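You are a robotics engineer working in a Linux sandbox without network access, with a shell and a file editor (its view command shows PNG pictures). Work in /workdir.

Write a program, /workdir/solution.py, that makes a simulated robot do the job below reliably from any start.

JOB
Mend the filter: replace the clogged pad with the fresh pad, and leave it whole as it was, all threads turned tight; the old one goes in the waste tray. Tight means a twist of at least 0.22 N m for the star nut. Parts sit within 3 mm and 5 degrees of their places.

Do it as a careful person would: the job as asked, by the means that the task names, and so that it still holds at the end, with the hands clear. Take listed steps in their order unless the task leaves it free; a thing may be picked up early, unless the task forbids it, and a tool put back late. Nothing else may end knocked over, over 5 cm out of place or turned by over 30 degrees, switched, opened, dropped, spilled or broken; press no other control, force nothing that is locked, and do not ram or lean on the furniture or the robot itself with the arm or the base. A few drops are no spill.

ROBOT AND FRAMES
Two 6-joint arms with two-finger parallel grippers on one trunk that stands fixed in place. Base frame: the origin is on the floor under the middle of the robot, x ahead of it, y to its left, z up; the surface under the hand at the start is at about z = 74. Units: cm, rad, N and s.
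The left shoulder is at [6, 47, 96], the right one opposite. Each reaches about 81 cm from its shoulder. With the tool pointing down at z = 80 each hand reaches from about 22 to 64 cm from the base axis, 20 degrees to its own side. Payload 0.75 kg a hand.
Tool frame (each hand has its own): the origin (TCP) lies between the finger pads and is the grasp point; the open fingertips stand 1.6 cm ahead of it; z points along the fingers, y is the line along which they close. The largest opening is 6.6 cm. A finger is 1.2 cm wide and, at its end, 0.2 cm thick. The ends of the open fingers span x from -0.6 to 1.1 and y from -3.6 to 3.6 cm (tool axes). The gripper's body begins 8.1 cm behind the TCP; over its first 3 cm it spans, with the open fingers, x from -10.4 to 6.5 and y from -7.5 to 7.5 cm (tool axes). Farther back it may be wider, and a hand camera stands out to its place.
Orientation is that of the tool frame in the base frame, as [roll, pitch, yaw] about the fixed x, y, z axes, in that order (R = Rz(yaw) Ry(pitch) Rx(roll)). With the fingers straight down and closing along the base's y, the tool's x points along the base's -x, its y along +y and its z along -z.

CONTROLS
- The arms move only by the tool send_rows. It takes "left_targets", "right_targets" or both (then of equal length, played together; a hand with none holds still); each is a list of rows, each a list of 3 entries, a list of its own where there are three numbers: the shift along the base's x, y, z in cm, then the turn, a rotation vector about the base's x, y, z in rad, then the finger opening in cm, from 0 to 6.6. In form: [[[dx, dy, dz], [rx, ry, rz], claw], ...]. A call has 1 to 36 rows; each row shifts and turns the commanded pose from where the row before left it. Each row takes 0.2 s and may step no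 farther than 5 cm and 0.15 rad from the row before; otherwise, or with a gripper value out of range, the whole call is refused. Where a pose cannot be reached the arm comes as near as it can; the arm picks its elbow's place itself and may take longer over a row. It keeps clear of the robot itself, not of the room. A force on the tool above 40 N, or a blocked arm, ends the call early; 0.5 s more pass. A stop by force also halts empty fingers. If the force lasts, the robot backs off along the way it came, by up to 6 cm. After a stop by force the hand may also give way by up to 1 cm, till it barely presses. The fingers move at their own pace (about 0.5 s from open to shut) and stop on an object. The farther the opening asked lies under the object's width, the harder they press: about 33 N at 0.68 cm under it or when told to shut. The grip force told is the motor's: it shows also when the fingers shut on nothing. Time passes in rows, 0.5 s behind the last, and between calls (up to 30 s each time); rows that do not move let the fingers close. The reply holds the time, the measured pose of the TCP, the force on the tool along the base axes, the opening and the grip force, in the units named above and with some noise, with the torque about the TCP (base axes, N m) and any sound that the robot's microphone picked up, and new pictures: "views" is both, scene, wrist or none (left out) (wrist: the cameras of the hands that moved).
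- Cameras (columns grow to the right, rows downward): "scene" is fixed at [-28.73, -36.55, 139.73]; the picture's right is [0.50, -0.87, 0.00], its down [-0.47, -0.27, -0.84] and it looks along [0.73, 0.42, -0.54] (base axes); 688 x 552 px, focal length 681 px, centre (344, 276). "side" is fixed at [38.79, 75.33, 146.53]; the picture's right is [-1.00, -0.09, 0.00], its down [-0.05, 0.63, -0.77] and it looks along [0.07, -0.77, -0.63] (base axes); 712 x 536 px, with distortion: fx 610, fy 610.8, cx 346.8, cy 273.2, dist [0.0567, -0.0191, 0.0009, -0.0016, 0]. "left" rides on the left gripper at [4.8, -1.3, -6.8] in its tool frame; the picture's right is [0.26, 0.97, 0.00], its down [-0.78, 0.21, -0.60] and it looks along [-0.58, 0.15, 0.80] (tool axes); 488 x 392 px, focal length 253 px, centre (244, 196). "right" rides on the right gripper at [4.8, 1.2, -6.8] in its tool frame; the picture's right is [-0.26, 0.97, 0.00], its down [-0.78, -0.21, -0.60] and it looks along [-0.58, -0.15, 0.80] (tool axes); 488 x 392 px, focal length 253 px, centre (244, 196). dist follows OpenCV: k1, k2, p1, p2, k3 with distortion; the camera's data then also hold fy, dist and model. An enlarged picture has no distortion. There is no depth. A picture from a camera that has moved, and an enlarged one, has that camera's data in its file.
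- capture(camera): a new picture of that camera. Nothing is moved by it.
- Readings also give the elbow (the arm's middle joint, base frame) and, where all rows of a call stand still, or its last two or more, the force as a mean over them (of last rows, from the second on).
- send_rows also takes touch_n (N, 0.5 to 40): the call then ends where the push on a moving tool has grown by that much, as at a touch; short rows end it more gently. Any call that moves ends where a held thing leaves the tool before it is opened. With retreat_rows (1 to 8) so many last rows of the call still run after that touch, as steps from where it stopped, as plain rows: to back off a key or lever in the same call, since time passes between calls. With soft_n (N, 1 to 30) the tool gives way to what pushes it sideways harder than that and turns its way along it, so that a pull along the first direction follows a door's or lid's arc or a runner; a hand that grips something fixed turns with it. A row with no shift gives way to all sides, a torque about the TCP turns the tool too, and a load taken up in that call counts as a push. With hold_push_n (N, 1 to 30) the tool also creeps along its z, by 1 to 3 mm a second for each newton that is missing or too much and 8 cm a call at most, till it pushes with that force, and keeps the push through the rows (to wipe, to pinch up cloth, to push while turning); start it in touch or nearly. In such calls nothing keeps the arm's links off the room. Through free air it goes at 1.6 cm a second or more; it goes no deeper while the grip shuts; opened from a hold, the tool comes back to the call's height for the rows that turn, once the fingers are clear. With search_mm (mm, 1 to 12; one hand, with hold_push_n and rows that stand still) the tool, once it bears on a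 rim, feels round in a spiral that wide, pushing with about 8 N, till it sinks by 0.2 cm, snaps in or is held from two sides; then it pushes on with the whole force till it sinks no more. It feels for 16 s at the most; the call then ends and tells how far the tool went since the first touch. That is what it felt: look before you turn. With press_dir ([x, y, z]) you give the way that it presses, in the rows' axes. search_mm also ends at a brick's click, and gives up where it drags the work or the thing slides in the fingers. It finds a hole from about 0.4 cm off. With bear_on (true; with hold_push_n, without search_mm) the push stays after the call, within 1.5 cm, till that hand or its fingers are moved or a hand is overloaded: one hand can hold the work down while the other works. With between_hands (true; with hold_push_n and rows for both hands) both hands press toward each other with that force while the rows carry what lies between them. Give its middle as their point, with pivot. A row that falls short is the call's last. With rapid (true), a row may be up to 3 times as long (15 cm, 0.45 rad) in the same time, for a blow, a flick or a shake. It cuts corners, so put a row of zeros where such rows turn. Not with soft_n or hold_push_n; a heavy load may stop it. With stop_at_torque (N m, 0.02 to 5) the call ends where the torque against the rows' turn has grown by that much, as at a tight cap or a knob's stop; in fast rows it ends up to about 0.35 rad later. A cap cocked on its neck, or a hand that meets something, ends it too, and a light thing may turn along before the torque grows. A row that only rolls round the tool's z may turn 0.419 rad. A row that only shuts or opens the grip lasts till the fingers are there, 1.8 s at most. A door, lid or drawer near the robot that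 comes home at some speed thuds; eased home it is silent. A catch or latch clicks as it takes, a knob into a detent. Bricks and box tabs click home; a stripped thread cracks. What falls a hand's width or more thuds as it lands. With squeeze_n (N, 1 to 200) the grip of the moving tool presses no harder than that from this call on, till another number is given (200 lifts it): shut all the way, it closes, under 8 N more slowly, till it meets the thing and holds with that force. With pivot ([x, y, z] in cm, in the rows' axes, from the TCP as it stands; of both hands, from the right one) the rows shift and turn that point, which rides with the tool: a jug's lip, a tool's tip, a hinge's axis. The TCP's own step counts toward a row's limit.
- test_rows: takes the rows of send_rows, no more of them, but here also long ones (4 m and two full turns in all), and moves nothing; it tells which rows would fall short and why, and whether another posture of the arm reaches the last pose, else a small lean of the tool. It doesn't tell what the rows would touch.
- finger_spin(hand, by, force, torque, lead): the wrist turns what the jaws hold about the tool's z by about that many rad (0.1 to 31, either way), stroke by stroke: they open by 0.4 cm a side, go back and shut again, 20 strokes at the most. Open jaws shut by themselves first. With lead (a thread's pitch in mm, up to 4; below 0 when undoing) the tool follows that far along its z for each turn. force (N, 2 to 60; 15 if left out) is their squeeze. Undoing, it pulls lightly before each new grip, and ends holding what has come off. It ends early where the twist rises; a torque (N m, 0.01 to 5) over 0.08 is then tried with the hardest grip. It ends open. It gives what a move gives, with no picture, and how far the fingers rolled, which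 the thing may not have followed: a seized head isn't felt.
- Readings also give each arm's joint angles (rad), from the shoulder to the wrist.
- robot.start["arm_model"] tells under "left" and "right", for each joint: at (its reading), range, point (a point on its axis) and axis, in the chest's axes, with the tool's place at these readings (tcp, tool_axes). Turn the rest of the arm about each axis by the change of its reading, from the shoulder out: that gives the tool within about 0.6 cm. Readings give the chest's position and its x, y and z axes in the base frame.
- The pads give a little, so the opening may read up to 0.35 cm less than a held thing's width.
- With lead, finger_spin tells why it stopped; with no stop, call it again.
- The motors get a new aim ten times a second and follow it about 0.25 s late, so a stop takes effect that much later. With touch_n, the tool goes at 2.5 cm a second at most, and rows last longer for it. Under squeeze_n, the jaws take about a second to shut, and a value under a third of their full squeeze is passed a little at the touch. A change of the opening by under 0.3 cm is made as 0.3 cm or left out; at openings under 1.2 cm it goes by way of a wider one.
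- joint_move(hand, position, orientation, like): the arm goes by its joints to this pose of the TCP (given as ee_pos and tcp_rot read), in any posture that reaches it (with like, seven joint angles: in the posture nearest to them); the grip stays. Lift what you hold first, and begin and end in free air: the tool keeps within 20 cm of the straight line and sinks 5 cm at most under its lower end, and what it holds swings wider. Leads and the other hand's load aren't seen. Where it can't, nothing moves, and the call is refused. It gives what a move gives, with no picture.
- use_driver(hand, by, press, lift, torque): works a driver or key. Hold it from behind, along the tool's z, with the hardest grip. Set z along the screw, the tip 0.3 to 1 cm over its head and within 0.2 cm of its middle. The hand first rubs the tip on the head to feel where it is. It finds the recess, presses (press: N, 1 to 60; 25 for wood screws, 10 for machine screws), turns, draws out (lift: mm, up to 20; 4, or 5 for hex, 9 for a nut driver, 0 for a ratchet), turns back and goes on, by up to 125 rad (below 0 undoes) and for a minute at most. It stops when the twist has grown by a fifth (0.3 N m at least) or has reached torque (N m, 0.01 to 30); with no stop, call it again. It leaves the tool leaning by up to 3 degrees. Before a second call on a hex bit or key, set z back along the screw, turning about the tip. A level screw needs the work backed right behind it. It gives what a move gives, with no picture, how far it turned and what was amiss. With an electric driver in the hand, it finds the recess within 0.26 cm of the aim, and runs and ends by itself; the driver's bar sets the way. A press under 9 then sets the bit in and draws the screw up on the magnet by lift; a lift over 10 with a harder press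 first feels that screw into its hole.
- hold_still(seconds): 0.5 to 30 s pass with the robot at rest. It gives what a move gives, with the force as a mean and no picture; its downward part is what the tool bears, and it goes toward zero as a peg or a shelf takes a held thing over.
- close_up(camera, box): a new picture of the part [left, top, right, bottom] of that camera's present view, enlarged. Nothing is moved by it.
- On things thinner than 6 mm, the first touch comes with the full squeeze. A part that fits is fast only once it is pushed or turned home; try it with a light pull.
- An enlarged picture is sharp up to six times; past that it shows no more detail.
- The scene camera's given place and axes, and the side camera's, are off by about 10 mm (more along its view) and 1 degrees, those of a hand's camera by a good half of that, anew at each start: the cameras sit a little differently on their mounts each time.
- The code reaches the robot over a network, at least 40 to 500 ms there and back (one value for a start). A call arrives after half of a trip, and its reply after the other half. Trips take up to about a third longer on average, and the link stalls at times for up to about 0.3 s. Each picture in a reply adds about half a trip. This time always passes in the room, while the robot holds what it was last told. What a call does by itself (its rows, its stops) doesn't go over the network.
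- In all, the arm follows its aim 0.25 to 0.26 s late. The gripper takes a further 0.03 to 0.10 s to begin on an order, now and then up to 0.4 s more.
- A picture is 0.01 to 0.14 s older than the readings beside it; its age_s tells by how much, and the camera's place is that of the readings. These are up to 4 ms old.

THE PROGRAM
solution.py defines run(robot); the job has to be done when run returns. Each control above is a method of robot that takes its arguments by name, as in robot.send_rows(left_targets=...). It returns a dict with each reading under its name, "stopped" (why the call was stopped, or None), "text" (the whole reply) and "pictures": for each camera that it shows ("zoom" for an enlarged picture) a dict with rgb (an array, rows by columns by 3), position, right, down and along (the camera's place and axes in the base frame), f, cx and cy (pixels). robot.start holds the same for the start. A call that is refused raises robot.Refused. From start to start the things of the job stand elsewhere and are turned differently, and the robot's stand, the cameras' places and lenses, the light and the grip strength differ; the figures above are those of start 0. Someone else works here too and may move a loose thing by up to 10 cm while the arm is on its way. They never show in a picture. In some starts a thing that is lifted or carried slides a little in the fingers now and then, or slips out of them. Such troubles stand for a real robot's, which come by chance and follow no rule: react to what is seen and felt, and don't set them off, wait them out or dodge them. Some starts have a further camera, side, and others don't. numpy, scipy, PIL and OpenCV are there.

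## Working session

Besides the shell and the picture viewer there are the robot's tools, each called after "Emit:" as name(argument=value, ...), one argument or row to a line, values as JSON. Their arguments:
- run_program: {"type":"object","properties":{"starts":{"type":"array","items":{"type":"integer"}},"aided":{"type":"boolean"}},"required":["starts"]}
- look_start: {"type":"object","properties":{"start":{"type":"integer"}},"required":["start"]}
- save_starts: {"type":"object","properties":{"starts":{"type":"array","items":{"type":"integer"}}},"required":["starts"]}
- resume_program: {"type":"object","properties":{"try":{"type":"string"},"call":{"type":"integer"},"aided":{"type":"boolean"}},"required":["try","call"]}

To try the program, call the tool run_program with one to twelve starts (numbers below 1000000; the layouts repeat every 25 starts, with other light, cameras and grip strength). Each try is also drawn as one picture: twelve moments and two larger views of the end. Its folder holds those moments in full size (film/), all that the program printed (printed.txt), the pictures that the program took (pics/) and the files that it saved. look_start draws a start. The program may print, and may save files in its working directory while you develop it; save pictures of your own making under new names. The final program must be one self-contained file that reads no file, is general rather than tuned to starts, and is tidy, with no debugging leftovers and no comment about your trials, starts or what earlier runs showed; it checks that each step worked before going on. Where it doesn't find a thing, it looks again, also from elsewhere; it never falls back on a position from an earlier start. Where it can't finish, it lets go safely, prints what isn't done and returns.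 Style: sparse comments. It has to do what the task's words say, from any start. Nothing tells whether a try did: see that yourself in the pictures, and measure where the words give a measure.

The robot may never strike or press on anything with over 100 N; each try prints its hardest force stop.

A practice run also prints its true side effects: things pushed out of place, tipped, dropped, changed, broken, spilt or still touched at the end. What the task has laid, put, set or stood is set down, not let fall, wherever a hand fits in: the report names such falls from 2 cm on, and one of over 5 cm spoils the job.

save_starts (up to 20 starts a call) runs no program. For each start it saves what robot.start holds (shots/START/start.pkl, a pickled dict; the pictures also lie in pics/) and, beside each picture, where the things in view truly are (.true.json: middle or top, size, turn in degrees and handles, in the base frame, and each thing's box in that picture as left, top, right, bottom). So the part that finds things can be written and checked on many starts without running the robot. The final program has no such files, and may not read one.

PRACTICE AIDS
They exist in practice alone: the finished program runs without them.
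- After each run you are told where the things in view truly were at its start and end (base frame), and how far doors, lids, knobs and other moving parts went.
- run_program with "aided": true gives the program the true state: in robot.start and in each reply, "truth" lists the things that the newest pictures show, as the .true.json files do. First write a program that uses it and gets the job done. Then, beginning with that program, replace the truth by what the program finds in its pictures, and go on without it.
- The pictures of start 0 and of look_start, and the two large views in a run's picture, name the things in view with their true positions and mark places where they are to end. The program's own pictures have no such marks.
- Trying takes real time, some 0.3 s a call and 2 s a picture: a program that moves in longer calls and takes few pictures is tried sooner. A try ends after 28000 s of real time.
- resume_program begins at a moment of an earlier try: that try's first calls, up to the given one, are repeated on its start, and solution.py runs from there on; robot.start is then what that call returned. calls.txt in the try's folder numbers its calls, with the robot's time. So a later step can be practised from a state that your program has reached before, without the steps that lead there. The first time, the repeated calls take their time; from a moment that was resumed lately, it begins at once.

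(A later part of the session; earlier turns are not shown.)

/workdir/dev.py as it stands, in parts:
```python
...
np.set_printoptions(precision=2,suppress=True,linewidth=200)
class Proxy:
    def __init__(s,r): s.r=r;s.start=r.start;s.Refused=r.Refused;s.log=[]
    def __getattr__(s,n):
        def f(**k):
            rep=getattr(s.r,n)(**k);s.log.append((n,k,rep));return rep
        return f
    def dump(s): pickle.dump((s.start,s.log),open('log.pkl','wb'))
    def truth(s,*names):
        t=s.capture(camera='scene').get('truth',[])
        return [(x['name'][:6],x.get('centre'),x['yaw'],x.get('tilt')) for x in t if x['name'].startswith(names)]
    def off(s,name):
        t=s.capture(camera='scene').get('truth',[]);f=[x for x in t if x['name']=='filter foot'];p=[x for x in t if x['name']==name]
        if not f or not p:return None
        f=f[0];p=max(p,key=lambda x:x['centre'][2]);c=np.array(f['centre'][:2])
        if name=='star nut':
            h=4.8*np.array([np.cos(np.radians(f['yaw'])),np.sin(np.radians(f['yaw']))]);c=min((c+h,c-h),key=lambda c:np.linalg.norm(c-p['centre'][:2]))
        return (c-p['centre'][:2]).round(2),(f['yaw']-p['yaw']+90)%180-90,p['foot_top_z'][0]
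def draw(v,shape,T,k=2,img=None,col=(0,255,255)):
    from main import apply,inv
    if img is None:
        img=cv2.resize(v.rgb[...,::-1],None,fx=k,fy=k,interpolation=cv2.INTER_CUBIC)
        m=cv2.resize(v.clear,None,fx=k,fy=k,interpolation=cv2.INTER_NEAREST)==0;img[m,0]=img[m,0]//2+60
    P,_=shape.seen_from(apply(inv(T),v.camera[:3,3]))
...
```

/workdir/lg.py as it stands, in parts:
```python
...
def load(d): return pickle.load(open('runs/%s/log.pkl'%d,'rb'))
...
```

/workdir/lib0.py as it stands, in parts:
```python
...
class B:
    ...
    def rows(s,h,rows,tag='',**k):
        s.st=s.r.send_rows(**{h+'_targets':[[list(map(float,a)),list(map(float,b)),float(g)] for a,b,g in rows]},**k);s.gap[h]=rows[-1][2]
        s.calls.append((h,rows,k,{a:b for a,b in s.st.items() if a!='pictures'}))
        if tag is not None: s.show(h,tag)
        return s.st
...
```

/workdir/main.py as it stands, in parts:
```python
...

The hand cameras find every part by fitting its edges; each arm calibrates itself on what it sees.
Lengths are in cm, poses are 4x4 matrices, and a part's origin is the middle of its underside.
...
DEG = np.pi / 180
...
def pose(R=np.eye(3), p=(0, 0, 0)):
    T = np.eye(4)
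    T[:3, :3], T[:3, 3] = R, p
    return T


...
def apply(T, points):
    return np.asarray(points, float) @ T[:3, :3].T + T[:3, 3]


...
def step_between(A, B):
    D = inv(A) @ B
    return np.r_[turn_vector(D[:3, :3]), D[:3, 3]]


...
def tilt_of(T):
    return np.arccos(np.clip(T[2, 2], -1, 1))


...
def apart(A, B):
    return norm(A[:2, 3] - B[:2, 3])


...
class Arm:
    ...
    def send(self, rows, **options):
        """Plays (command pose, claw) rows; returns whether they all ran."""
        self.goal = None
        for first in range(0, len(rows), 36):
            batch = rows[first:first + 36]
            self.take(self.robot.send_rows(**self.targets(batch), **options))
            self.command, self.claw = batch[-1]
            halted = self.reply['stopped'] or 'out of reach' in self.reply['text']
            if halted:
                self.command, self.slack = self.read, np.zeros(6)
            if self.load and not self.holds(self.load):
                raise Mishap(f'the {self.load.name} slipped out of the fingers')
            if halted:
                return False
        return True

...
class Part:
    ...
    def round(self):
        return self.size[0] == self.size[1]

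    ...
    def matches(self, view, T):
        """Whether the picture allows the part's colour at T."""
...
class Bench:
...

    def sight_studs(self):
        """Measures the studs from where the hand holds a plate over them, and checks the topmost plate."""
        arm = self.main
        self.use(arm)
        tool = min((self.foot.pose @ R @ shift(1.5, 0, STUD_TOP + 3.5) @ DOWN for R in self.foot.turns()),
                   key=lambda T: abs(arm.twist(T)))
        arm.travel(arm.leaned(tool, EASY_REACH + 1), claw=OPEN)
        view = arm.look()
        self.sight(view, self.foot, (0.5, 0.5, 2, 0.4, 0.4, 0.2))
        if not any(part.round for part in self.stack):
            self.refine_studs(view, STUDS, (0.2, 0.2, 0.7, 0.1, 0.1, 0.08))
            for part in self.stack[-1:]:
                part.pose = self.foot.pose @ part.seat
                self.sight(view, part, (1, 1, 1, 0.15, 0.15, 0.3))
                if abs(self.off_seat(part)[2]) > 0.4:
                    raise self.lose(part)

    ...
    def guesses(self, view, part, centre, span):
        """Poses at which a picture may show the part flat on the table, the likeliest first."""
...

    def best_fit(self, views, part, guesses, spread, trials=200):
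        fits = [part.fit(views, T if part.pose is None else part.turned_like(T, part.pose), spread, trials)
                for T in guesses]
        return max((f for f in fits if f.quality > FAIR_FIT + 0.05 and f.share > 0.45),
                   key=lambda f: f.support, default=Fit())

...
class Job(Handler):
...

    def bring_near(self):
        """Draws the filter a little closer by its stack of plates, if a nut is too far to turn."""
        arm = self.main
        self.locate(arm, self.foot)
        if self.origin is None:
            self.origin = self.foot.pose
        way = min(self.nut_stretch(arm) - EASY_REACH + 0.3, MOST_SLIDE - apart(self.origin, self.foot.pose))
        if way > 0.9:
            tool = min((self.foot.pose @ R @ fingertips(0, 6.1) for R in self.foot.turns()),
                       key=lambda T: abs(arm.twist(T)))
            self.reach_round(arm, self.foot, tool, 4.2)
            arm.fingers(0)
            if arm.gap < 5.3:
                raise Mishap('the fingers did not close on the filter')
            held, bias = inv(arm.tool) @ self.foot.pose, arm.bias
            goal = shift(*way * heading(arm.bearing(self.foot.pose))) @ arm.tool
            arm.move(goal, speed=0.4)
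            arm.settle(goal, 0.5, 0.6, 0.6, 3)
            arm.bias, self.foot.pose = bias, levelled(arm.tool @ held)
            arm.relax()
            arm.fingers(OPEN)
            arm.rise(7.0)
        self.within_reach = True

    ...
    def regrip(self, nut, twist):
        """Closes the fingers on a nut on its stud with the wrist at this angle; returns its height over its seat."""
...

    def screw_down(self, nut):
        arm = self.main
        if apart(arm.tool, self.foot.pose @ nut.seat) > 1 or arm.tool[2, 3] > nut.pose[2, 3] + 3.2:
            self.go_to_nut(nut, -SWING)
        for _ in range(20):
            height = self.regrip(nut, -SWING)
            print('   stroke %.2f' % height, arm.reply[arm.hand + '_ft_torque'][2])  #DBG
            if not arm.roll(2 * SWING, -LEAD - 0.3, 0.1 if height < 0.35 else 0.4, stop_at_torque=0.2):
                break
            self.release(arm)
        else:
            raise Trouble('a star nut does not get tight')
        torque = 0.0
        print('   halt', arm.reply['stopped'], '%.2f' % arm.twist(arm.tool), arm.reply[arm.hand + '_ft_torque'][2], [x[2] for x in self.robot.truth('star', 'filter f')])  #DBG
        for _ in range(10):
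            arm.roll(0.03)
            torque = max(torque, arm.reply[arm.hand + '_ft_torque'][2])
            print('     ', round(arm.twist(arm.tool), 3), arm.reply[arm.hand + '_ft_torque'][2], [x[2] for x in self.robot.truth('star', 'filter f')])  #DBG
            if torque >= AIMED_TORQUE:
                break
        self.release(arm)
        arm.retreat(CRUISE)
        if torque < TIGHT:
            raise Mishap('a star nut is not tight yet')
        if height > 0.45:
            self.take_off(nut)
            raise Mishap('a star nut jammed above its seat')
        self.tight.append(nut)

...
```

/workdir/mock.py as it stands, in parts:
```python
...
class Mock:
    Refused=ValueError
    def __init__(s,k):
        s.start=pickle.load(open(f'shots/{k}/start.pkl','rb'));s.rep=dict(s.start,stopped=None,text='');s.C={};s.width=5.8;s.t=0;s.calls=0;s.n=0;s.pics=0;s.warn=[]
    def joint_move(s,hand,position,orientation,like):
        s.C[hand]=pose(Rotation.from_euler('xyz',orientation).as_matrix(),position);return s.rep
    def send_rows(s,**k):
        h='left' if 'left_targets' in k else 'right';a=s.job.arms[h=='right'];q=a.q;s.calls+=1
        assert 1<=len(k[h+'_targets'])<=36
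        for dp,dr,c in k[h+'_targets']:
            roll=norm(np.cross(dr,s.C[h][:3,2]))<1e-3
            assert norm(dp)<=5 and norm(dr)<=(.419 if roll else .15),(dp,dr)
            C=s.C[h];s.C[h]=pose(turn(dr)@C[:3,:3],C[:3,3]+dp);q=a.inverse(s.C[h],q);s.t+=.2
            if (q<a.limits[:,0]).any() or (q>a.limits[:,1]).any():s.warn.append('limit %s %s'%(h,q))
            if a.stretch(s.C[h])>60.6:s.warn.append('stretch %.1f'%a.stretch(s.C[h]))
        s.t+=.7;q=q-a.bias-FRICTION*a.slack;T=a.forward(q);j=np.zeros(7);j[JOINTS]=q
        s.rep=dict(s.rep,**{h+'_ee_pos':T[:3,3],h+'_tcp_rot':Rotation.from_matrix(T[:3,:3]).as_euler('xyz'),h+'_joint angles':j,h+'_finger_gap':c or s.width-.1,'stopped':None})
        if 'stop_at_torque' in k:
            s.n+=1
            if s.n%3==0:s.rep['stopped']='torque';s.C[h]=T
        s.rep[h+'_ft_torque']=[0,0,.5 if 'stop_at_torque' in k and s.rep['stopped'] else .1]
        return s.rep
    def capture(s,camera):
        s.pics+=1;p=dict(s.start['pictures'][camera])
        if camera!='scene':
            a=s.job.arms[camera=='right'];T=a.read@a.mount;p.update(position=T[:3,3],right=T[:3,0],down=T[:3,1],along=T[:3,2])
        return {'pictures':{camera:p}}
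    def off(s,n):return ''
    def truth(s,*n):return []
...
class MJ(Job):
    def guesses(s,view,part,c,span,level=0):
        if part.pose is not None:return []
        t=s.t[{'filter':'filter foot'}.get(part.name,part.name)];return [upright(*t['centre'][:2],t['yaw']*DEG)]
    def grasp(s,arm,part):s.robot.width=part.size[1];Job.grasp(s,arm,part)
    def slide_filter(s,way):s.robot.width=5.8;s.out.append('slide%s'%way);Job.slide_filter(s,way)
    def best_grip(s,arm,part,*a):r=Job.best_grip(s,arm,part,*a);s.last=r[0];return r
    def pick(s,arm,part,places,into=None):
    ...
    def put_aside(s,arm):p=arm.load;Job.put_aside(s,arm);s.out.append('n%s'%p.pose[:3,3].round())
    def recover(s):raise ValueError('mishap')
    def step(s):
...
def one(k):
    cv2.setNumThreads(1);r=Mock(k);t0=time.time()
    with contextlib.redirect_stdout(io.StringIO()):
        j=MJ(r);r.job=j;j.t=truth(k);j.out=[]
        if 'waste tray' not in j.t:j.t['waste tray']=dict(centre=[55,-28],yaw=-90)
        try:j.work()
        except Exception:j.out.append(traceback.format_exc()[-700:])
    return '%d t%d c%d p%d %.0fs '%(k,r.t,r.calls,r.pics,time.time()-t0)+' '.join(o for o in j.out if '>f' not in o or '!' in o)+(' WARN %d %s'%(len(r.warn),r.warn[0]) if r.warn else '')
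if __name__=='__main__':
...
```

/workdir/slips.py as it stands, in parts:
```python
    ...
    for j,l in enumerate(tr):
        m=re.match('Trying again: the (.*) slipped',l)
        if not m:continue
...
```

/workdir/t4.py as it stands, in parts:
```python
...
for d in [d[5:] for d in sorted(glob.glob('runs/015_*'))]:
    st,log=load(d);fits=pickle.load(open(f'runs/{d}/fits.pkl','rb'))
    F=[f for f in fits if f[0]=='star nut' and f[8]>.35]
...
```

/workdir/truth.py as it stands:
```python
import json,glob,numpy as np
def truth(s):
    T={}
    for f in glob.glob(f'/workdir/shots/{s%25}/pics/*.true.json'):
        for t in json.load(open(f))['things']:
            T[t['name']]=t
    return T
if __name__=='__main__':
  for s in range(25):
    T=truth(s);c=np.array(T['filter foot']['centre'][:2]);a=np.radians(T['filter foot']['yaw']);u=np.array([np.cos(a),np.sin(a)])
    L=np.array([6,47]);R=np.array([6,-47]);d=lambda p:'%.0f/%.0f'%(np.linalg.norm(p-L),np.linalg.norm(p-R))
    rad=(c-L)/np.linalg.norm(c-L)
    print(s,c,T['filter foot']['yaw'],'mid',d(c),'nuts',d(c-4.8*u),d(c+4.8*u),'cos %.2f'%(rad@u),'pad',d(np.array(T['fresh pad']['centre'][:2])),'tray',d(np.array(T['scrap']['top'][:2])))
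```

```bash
                if upset:
                    self.recover()
                upset = False
                if not self.step():
                    return
            except (Mishap, self.robot.Refused) as mishap:
                upset, stage = True, (len(self.stack), self.discarded)
                setbacks[stage] += 1
                if setbacks[stage] > 8:
                    raise Trouble(str(mishap)) from mishap
                print(f'Trying again: {mishap}.')
        raise Trouble('it makes no headway')

    def give_up(self):
        for _ in range(3):
            with suppress(Mishap, Trouble, self.robot.Refused):
                self.recover()
                self.use(None)
                break
        undone = ['the clogged pad is not in the waste tray'] * (not self.discarded)
        undone += [f'the {part.name} is not on the filter' for part in self.wanted if part not in self.stack]
        undone += ['the star nuts are not both made tight'] * (len(set(self.tight)) < len(self.nuts))
        print('Not done: ' + '; '.join(undone or ['the last check of the nuts']) + '.')


def run(robot):
    job = Job(robot)
    try:
        job.work()
    except Trouble as trouble:
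        print(f'Giving up: {trouble}.')
        job.give_up()
    else:
        print('The filter has the fresh pad and tight nuts; the clogged pad lies in the waste tray.')
E
python3 - <<'E'
s=open('/workdir/p1_geo.py').read()
s=s.replace("from collections import Counter\n","from collections import Counter\nfrom contextlib import suppress\n")
open('/workdir/p1_geo.py','w').write(s)
s=open('/workdir/p4_parts.py').read()
s=s.replace('''    def lowest(self, T):
        return apply(T, np.vstack(self.shape.bodies) if self.round else corners(self.solid))[:, 2].min()
''','''    @property
    def hull(self):
        return np.vstack(self.shape.bodies) if self.round else corners(self.solid)

    def lowest(self, T):
        return apply(T, self.hull)[:, 2].min()
''')
open('/workdir/p4_parts.py','w').write(s)
E
mv p5_job.py p5_bench.py; sh build.sh; python3 -c "import main"; grep -n "torque" /dev/null; grep -h -A3 "torque grew" runs/016_start{4,5,6,1,10,14,19,2}/trace.txt | cut -c1-60,120-200 | head -50
```

```text
   stroke 8 9.48 stopped in row 7 (left hand): the torque grred one -2.10 -0.31 (array([ 0.03, -0.05]), 59.0, 83.5)
      -2.095 0.39 [-98.0, 90.0, 22.0]
      -2.065 0.39 [-98.0, 90.0, 21.0]
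      -2.034 0.42 [-98.0, 90.0, 19.0]
--
   stroke 8 9.46 stopped in row 8 (left hand): the torque grred one -2.06 -0.25 (array([-0.03,  0.05]), 3.0, 83.5)
      -2.064 0.25 [-98.0, 79.0, 11.0]
      -2.026 0.22 [-98.0, 79.0, 12.0]
      -2.006 0.35 [-98.0, 79.0, 12.0]
--
   stroke 8 9.62 stopped in row 14 (left hand): the torque gured one -1.41 -0.32 (array([-0.05,  0.01]), -80.0, 83.5)
      -1.404 0.33 [-66.0, 92.0, 14.0]
      -1.382 0.39 [-66.0, 92.0, 12.0]
      -1.352 0.37 [-66.0, 92.0, 11.0]
--
   stroke 8 9.60 stopped in row 8 (left hand): the torque grred one -2.00 -0.27 (array([ 0.05, -0.01]), 77.0, 83.5)
      -2.0 0.31 [-66.0, 37.0, 8.0]
      -1.972 0.41 [-66.0, 35.0, 8.0]
      -1.944 0.44 [-66.0, 34.0, 8.0]
--
   stroke 8 9.56 stopped in row 5 (left hand): the torque grred one -2.28 -0.32 (array([-0.04, -0.01]), 43.0, 83.5)
      -2.275 0.34 [-110.0, 30.0, 27.0]
      -2.246 0.34 [-110.0, 30.0, 25.0]
      -2.215 0.41 [-110.0, 30.0, 23.0]
--
   stroke 8 9.47 stopped in row 9 (left hand): the torque grred one -1.97 -0.32 (array([ 0.04, -0.09]), -53.0, 83.5)
      -1.974 0.31 [-110.0, 123.0, 17.0]
      -1.941 0.29 [-110.0, 122.0, 17.0]
      -1.913 0.43 [-110.0, 121.0, 17.0]
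--
   stroke 8 9.57 stopped in row 8 (left hand): the torque grred one -2.06 -0.31 (array([ 0.01, -0.03]), 4.0, 83.5)
      -2.062 0.39 [-132.0, -136.0, -29.0]
      -2.036 0.38 [-132.0, -137.0, -29.0]
      -2.006 0.4 [-132.0, -139.0, -29.0]
--
   stroke 8 9.50 stopped in row 18 (left hand): the torque gured one -1.03 -0.33 (array([ 0.06, -0.04]), -56.0, 83.5)
      -1.027 0.36 [-105.0, 29.0, -50.0]
      -0.999 0.4 [-105.0, 29.0, -51.0]
      -0.964 0.4 [-105.0, 29.0, -53.0]
--
   stroke 8 9.51 stopped in row 7 (left hand): the torque grred one -2.10 -0.32 (array([-0.06, -0.06]), 21.0, 83.5)
      -2.096 0.34 [-105.0, 54.0, -57.0]
      -2.068 0.33 [-105.0, 52.0, -57.0]
      -2.031 0.39 [-105.0, 50.0, -57.0]
--
   stroke 9 9.49 stopped in row 14 (right hand): the torque sured one -1.41 -0.32 (array([0.02, 0.04]), -76.0, 83.5)
      -1.409 0.35 [-97.0, 29.0, -21.0]
      -1.379 0.38 [-97.0, 29.0, -23.0]
      -1.362 0.44 [-97.0, 29.0, -24.0]
--
```

```bash
cd /workdir && grep -h "torque s" runs/016_start*/trace.txt | cut -c1-260; python3 - <<'E'
import pickle
s,log=pickle.load(open('runs/016_start4/log.pkl','rb'))
for i in range(550,578):
    n,k,r=log[i]
    if n=='send_rows':print(i,r['left_ft_torque'],r['stopped'],len(k['left_targets']))
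E
grep -n "abs(arm.reply\|ft_torque" /tmp/main016.py | cut -c1-200
```

```text
551 [-0.11, -0.1, -0.1] None 3
552 [0.02, 0.04, 0.02] None 3
553 [0.1, 0.01, 0.01] None 3
554 [0.02, 0.09, 0.07] None 3
555 [0.09, -0.04, 0.02] None 2
556 [0.19, 0.44, -0.06] None 1
557 [-0.1, -0.06, -0.31] stopped in row 7 (left hand): the torque grew by the amount asked; the commanded pose is now the measured one 36
559 [-0.18, -0.35, 0.39] None 1
561 [-0.14, -0.04, 0.39] None 1
563 [-0.19, -0.33, 0.42] None 1
565 [-0.16, -0.01, 0.44] None 1
567 [-0.17, -0.11, 0.5] None 1
569 [-0.12, 0.02, 0.5] None 1
571 [-0.16, -0.06, 0.54] None 1
573 [-0.04, 0.02, 0.52] None 1
575 [0.05, 0.01, -0.17] None 1
576 [0.0, 0.08, -0.09] None 2
577 [-0.05, -0.07, -0.03] None 5
1174:            print('   stroke', stroke, '%.2f' % (nut.pose[2, 3] - self.foot.pose[2, 3]), arm.reply['stopped'], '%.2f' % arm.twist(arm.tool), arm.reply[arm.hand + '_ft_torque'][2], self.robot.off(
1178:                    print('     ', round(arm.twist(arm.tool), 3), arm.reply[arm.hand + '_ft_torque'][2], [x[2] for x in self.robot.truth('star', 'filter f')])  #DBG
1179:                    if abs(arm.reply[arm.hand + '_ft_torque'][2]) > 0.55:
```

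```bash
cd /workdir && cat > devjob.py <<'E'
import main
from main import *
from dev import *
import traceback,sys
STATE={}
_fit=main.fit
def logged_fit(views,shape,guess,spread,trials=120):
    f=_fit(views,shape,guess,spread,trials);robot=STATE['robot'];fr=sys._getframe(1);names=[];part=None
    while fr and len(names)<2:
        n=fr.f_code.co_name
        if n=='fit':part=fr.f_locals['self']
        elif n[0]!='<' and n not in('w','best_fit'):names.append(n)
        fr=fr.f_back
    tag=names[0]+' '+(part.name if part else '-');view=views[-1]
    d=step_between(guess,f.pose);ok=part is None or part.matches(view,f.pose)
    if len(views)>1 and f.quality<.5:return f
    robot.fits.append((tag,max(i for i,l in enumerate(robot.log) if l[0]=='capture' and l[1]['camera']!='scene'),view.camera,view.tool,np.packbits(view.clear),shape,guess,f.pose,f.quality))
    print('  fit#%d c%d %s q%.2f s%.0f v%.2f'%(len(robot.fits),len(robot.log),tag,f.quality,f.support,f.share),(d[:3]/DEG).round(1),d[3:].round(2),'' if ok else 'TINT',*([f.pose[:3,3].round(1),'tilt %.0f'%(tilt_of(f.pose)/DEG)] if len(views)>1 else []))
    return f
class Dev(Job):
    def recover(s):
        print('   !! c%d'%len(s.robot.log),[r['stopped'] for n,k,r in s.robot.log if n=='send_rows'][-1],[l for n,k,r in s.robot.log[-3:] for l in r['text'].split('\n') if 'ound' in l or 'reach' in l])
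        for x in s.robot.capture(camera='scene').get('truth',[]):
            if 'centre' in x and 'leaf' not in x['name']:print('      ',x['name'],x['centre'],x['yaw'],x['tilt'])
        Job.recover(s)
    def fallen_guesses(s,views,part,centre):
        seen=[[x for x in r.get('truth',[]) if x['name']==part.name] for n,k,r in s.robot.log[-8:] if n=='capture']
        s.robot.surveys.append(dict(call=len(s.robot.log),views=[(v.rgb,v.f,v.centre,v.camera,np.packbits(v.clear)) for v in views],name=part.name,centre=centre,foot=s.foot.pose,stack=[s.things.index(p) for p in s.stack],lost=[s.things.index(p) for p in s.lost],index=s.things.index(part),poses=[p.pose for p in s.things],truth=sum(seen,[])))
        return Job.fallen_guesses(s,views,part,centre)
    def survey(s,arm,part,place,again=True):
        r=Job.survey(s,arm,part,place,again)
        print('   survey#%d ->'%len(s.robot.surveys),r,apply(part.pose,(0,0,part.size[2]/2)).round(1),'tilt %.0f'%(tilt_of(part.pose)/DEG),'stack' if part in s.stack else '',{str((x['centre'],x['tilt'])) for x in s.robot.surveys[-1]['truth']})
        return r
def traced(cls):
    for n in ('pick','lift','put','thread','unscrew','screw_down','calibrate','bring_near','find','sight_studs','recover','discard','turn_up','survey','give_up'):
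        if not hasattr(cls,n):continue
        def w(s,*a,_f=getattr(cls,n),_n=n,**k):
            print(_n,'c%d'%len(s.robot.log),*[getattr(x,'name',getattr(x,'hand',x[:3,3].round(1) if isinstance(x,np.ndarray) and x.ndim==2 else '')) for x in a])
            s.robot.stage(s,_n)
            return _f(s,*a,**k)
        setattr(cls,n,w)
traced(Dev)
def go(robot,cls,slip=(0,0)):
    import io,contextlib
    robot=Proxy(robot,slip);robot.fits=[];robot.surveys=[];out=io.StringIO();STATE['robot']=robot;main.fit=logged_fit;main.Job=cls
    try:
        with contextlib.redirect_stdout(out):
            try: main.run(robot)
            except Exception: print('Crash',traceback.format_exc()[-900:])
    finally:
        main.Job=Job
        open('trace.txt','w').write(out.getvalue())
        print(' | '.join(l.replace('Trying again: the ','').replace(' slipped out of the fingers',' slip')[:45] for l in out.getvalue().split('\n') if l[:1].isupper() or 'Error' in l)[-330:])
        robot.dump();pickle.dump(robot.fits,open('fits.pkl','wb'));pickle.dump(robot.surveys,open('surveys.pkl','wb'))
E
python3 - <<'E'
s=open('/workdir/dev.py').read()
old=s[s.index('class Proxy'):s.index('    def dump')]
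new='''class Proxy:
    def __init__(s,r,slip=(0,0)):
        s.r=r;s.start=r.start;s.Refused=r.Refused;s.log=[];s.slip=slip;s.left=None;s.rng=np.random.default_rng(int(abs(sum(r.start['left_ee_pos'])+sum(r.start['right_ee_pos']))*1000));s.job=None;s.calm=0
    def stage(s,job,n):
        s.job=job
        if n=='lift':
            part=[a.load for a in job.arms if a.load][0];s.left=None;s.calm-=1
            if s.calm<=0 and s.rng.random()<s.slip[part.round]:s.left=int(s.rng.integers(3,60));s.calm=3
    def __getattr__(s,n):
        def f(**k):
            arm=s.job and next((a for a in s.job.arms if a.load),None)
            if n=='send_rows' and s.left is not None and arm and k[arm.hand+'_targets'][0][2]==0:
                key=arm.hand+'_targets';rows=k[key]
                if s.left<len(rows):
                    z=[0,0,0];k={key:(rows[:s.left]+[[a,b,6.6] for a,b,c in rows[s.left:s.left+2]])[-36:]};s.left=None
                    s.log.append((n,k,s.r.send_rows(**k)));k={key:[[z,z,6.6]]*2+[[z,z,0]]*4}
                    rep=dict(s.r.send_rows(**k),stopped='INJECTED');s.log.append((n,k,rep));return rep
                s.left-=len(rows)
            elif n=='send_rows':s.left=None
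            rep=getattr(s.r,n)(**k);s.log.append((n,k,rep));return rep
        return f
'''
open('/workdir/dev.py','w').write(s.replace(old,new))
s=open('/workdir/mock.py').read()
s=s.replace("    def off(s,n):return ''","    def test_rows(s,**k):s.tests=getattr(s,'tests',0)+1;return {'text':''}\n    def off(s,n):return ''")
s=s.replace("[0,0,.5 if 'stop_at_torque' in k and s.rep['stopped'] else .1]","[0,0,.5]")
s=s.replace("    def slide_filter(s,way):s.robot.width=5.8;s.out.append('slide%s'%way);Job.slide_filter(s,way)\n","    def bring_near(s):s.robot.width=5.8;Job.bring_near(s);s.out.append('slide%.1f'%apart(s.origin,s.foot.pose))\n    def regrip(s,nut,tw):Job.regrip(s,nut,tw);return 0\n")
s=s.replace("def guesses(s,view,part,c,span,level=0)","def guesses(s,view,part,c,span)")
s=s.replace("    def recover(s):raise ValueError('mishap')","    def recover(s):raise KeyError('mishap')")
s=s.replace("    Refused=ValueError","    Refused=OSError")
s=s.replace("'%d t%d c%d p%d %.0fs '%(k,r.t,r.calls,r.pics,time.time()-t0)","'%d t%d c%d p%d T%d %.0fs '%(k,r.t,r.calls,r.pics,getattr(r,'tests',0),time.time()-t0)")
open('/workdir/mock.py','w').write(s)
E
cat > solution.py <<'E'
import sys; sys.path.insert(0,'/workdir')
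from devjob import *
def run(robot): go(robot,Dev)
E
timeout 550 python3 mock.py 0 2 10 16 | cut -c1-900
```

```text
0 t828 c372 p124 T136 9s slide0.0 n[50. 18. 74.] n[46. 26. 74.] l:hea>32,28 l:coa>48,36 l:fee>32,38 l:col>48,46 l:clo>28,-2 r:clo>w r:fre>28,-2
2 t855 c380 p125 T116 10s slide1.5 n[46. 28. 74.] n[54. 26. 74.] l:hea>30,18 l:coa>34,32 l:fee>50,38 l:col>34,42 l:clo>34,0 r:clo>w r:fre>32,0
10 t878 c382 p125 T161 11s slide4.0 n[34. 18. 74.] n[44. 22. 74.] l:hea>32,28 l:coa>52,24 l:fee>44,38 l:col>28,38 l:clo>28,2 r:clo>w r:fre>28,2
16 t808 c361 p121 T89 9s slide0.0 n[46. 16. 74.] n[40. 26. 74.] l:hea>46,44 l:coa>32,18 l:fee>32,34 l:col>50,54 l:clo>28,-10 r:clo>w
```

```bash
cd /workdir
timeout 550 python3 mock.py | cut -c1-260
```

```text
0 t828 c372 p124 T136 10s slide0.0 n[50. 18. 74.] n[46. 26. 74.] l:hea>32,28 l:coa>48,36 l:fee>32,38 l:col>48,46 l:clo>28,-2 r:clo>w r:fre>28,-2
1 t829 c362 p120 T27 8s slide0.0 n[34. 20. 74.] n[48. 32. 74.] l:hea>36,30 l:coa>48,42 l:fee>32,40 l:col>48,52 l:clo>34,0 r:clo>w
2 t855 c380 p125 T116 10s slide1.5 n[46. 28. 74.] n[54. 26. 74.] l:hea>30,18 l:coa>34,32 l:fee>50,38 l:col>34,42 l:clo>34,0 r:clo>w r:fre>32,0
3 t807 c361 p120 T99 9s slide0.0 n[54. 30. 74.] n[30. 18. 74.] l:hea>42,36 l:coa>28,30 l:fee>46,46 l:col>30,46 l:clo>30,2 r:clo>w
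4 t843 c373 p124 T224 12s slide0.0 n[38. 24. 74.] n[50. 20. 74.] l:hea>28,26 l:coa>48,30 l:fee>38,40 l:col>52,8 l:clo>30,-8!7 r:clo>w r:fre>28,-12
5 t831 c372 p124 T32 9s slide0.0 n[50. 28. 74.] n[54. 20. 74.] l:hea>34,36 l:coa>50,38 l:fee>34,46 l:col>50,48 l:clo>30,2 r:clo>w r:fre>30,2
6 t866 c374 p124 T109 12s slide0.0 n[36. 18. 74.] n[40. 26. 74.] l:hea>50,36 l:coa>28,26 l:fee>34,40 l:col>50,46 l:clo>34,0 r:clo>w r:fre>34,0 l:sta>f!5
7 t856 c373 p124 T167 11s slide0.0 n[42. 30. 74.] n[30. 24. 74.] l:hea>52,30 l:coa>30,34 l:fee>40,44 l:col>40,54 l:clo>40,-6 r:clo>w r:fre>30,-2 l:sta>f!7
8 t857 c369 p121 T3 7s slide1.6 n[42. 26. 74.] n[52. 32. 74.] l:hea>32,18 l:coa>40,36 l:fee>50,46 l:col>34,46 l:clo>30,2 r:clo>w
9 t867 c374 p124 T94 11s slide0.0 n[30. 20. 74.] n[38. 22. 74.] l:hea>50,22 l:coa>38,32 l:fee>52,34 l:col>38,42 l:clo>36,-14 r:clo>w r:fre>28,-14!14
10 t878 c382 p125 T161 10s slide4.0 n[34. 18. 74.] n[44. 22. 74.] l:hea>32,28 l:coa>52,24 l:fee>44,38 l:col>28,38 l:clo>28,2 r:clo>w r:fre>28,2
11 t861 c373 p124 T46 9s slide0.0 n[32. 18. 74.] n[46. 28. 74.] l:hea>32,28 l:coa>46,38 l:fee>30,38 l:col>46,48 l:clo>30,2 r:clo>w r:fre>30,2
12 t804 c362 p121 T120 9s slide0.0 n[54. 28. 74.] n[46. 36. 74.] l:hea>32,36 l:coa>44,46 l:fee>28,16 l:col>28,46 l:clo>32,0 r:clo>w
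13 t881 c380 p125 T194 11s slide4.0 n[34. 16. 74.] n[44. 24. 74.] l:hea>32,26 l:coa>52,26 l:fee>40,36 l:col>44,46 l:clo>28,6 r:clo>w r:fre>28,2
14 t780 c351 p111 T21 7s slide3.2 n[ 36. -20.  74.] n[ 28. -20.  74.] r:hea>36,-30 r:coa>36,-40 r:fee>36,-50 r:col>50,-48 r:clo>w r:sta>f!4
15 t881 c375 p124 T90 11s slide0.0 n[36. 18. 74.] n[48. 30. 74.] l:hea>36,28 l:coa>48,40 l:fee>32,38 l:col>48,50 l:clo>32,0 r:clo>w r:fre>32,0 l:sta>f!7
16 t808 c361 p121 T89 9s slide0.0 n[46. 16. 74.] n[40. 26. 74.] l:hea>46,44 l:coa>32,18 l:fee>32,34 l:col>50,54 l:clo>28,-10 r:clo>w
17 t874 c381 p125 T178 11s slide3.2 n[34. 18. 74.] n[44. 26. 74.] l:hea>32,28 l:coa>52,26 l:fee>40,38 l:col>44,48 l:clo>28,2 r:clo>w r:fre>28,2
18 t825 c372 p124 T108 12s slide0.0 n[52. 32. 74.] n[44. 36. 74.] l:hea>28,20 l:coa>32,34 l:fee>48,46 l:col>32,44 l:clo>30,2 r:clo>w r:fre>30,2
19 t842 c364 p121 T54 9s slide0.0 n[52. 34. 74.] n[38. 20. 74.] l:hea>38,30 l:coa>40,40 l:fee>50,50 l:col>34,50 l:clo>30,-6 r:clo>w
20 t836 c373 p124 T167 12s slide0.0 n[46. 24. 74.] n[38. 26. 74.] l:hea>28,28 l:coa>48,34 l:fee>32,42 l:col>48,44 l:clo>32,0 r:clo>w r:fre>30,-2
21 t839 c361 p120 T148 10s slide0.0 n[46. 26. 74.] n[34. 24. 74.] l:hea>36,34 l:coa>52,36 l:fee>40,44 l:col>28,14 l:clo>28,-18 r:clo>w
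22 t829 c372 p124 T123 12s slide0.0 n[54. 28. 74.] n[30. 18. 74.] l:hea>42,34 l:coa>28,30 l:fee>46,44 l:col>30,44 l:clo>34,0 r:clo>w r:fre>34,0
23 t809 c362 p121 T109 9s slide0.0 n[50. 40. 74.] n[32. 18. 74.] l:hea>38,44 l:coa>28,30 l:fee>46,54 l:col>30,54 l:clo>30,2 r:clo>w
24 t842 c373 p124 T190 13s slide0.0 n[50. 16. 74.] n[38. 24. 74.] l:hea>50,26 l:coa>28,26 l:fee>40,36 l:col>38,46 l:clo>36,-12 r:clo>w r:fre>28,-12!10
```

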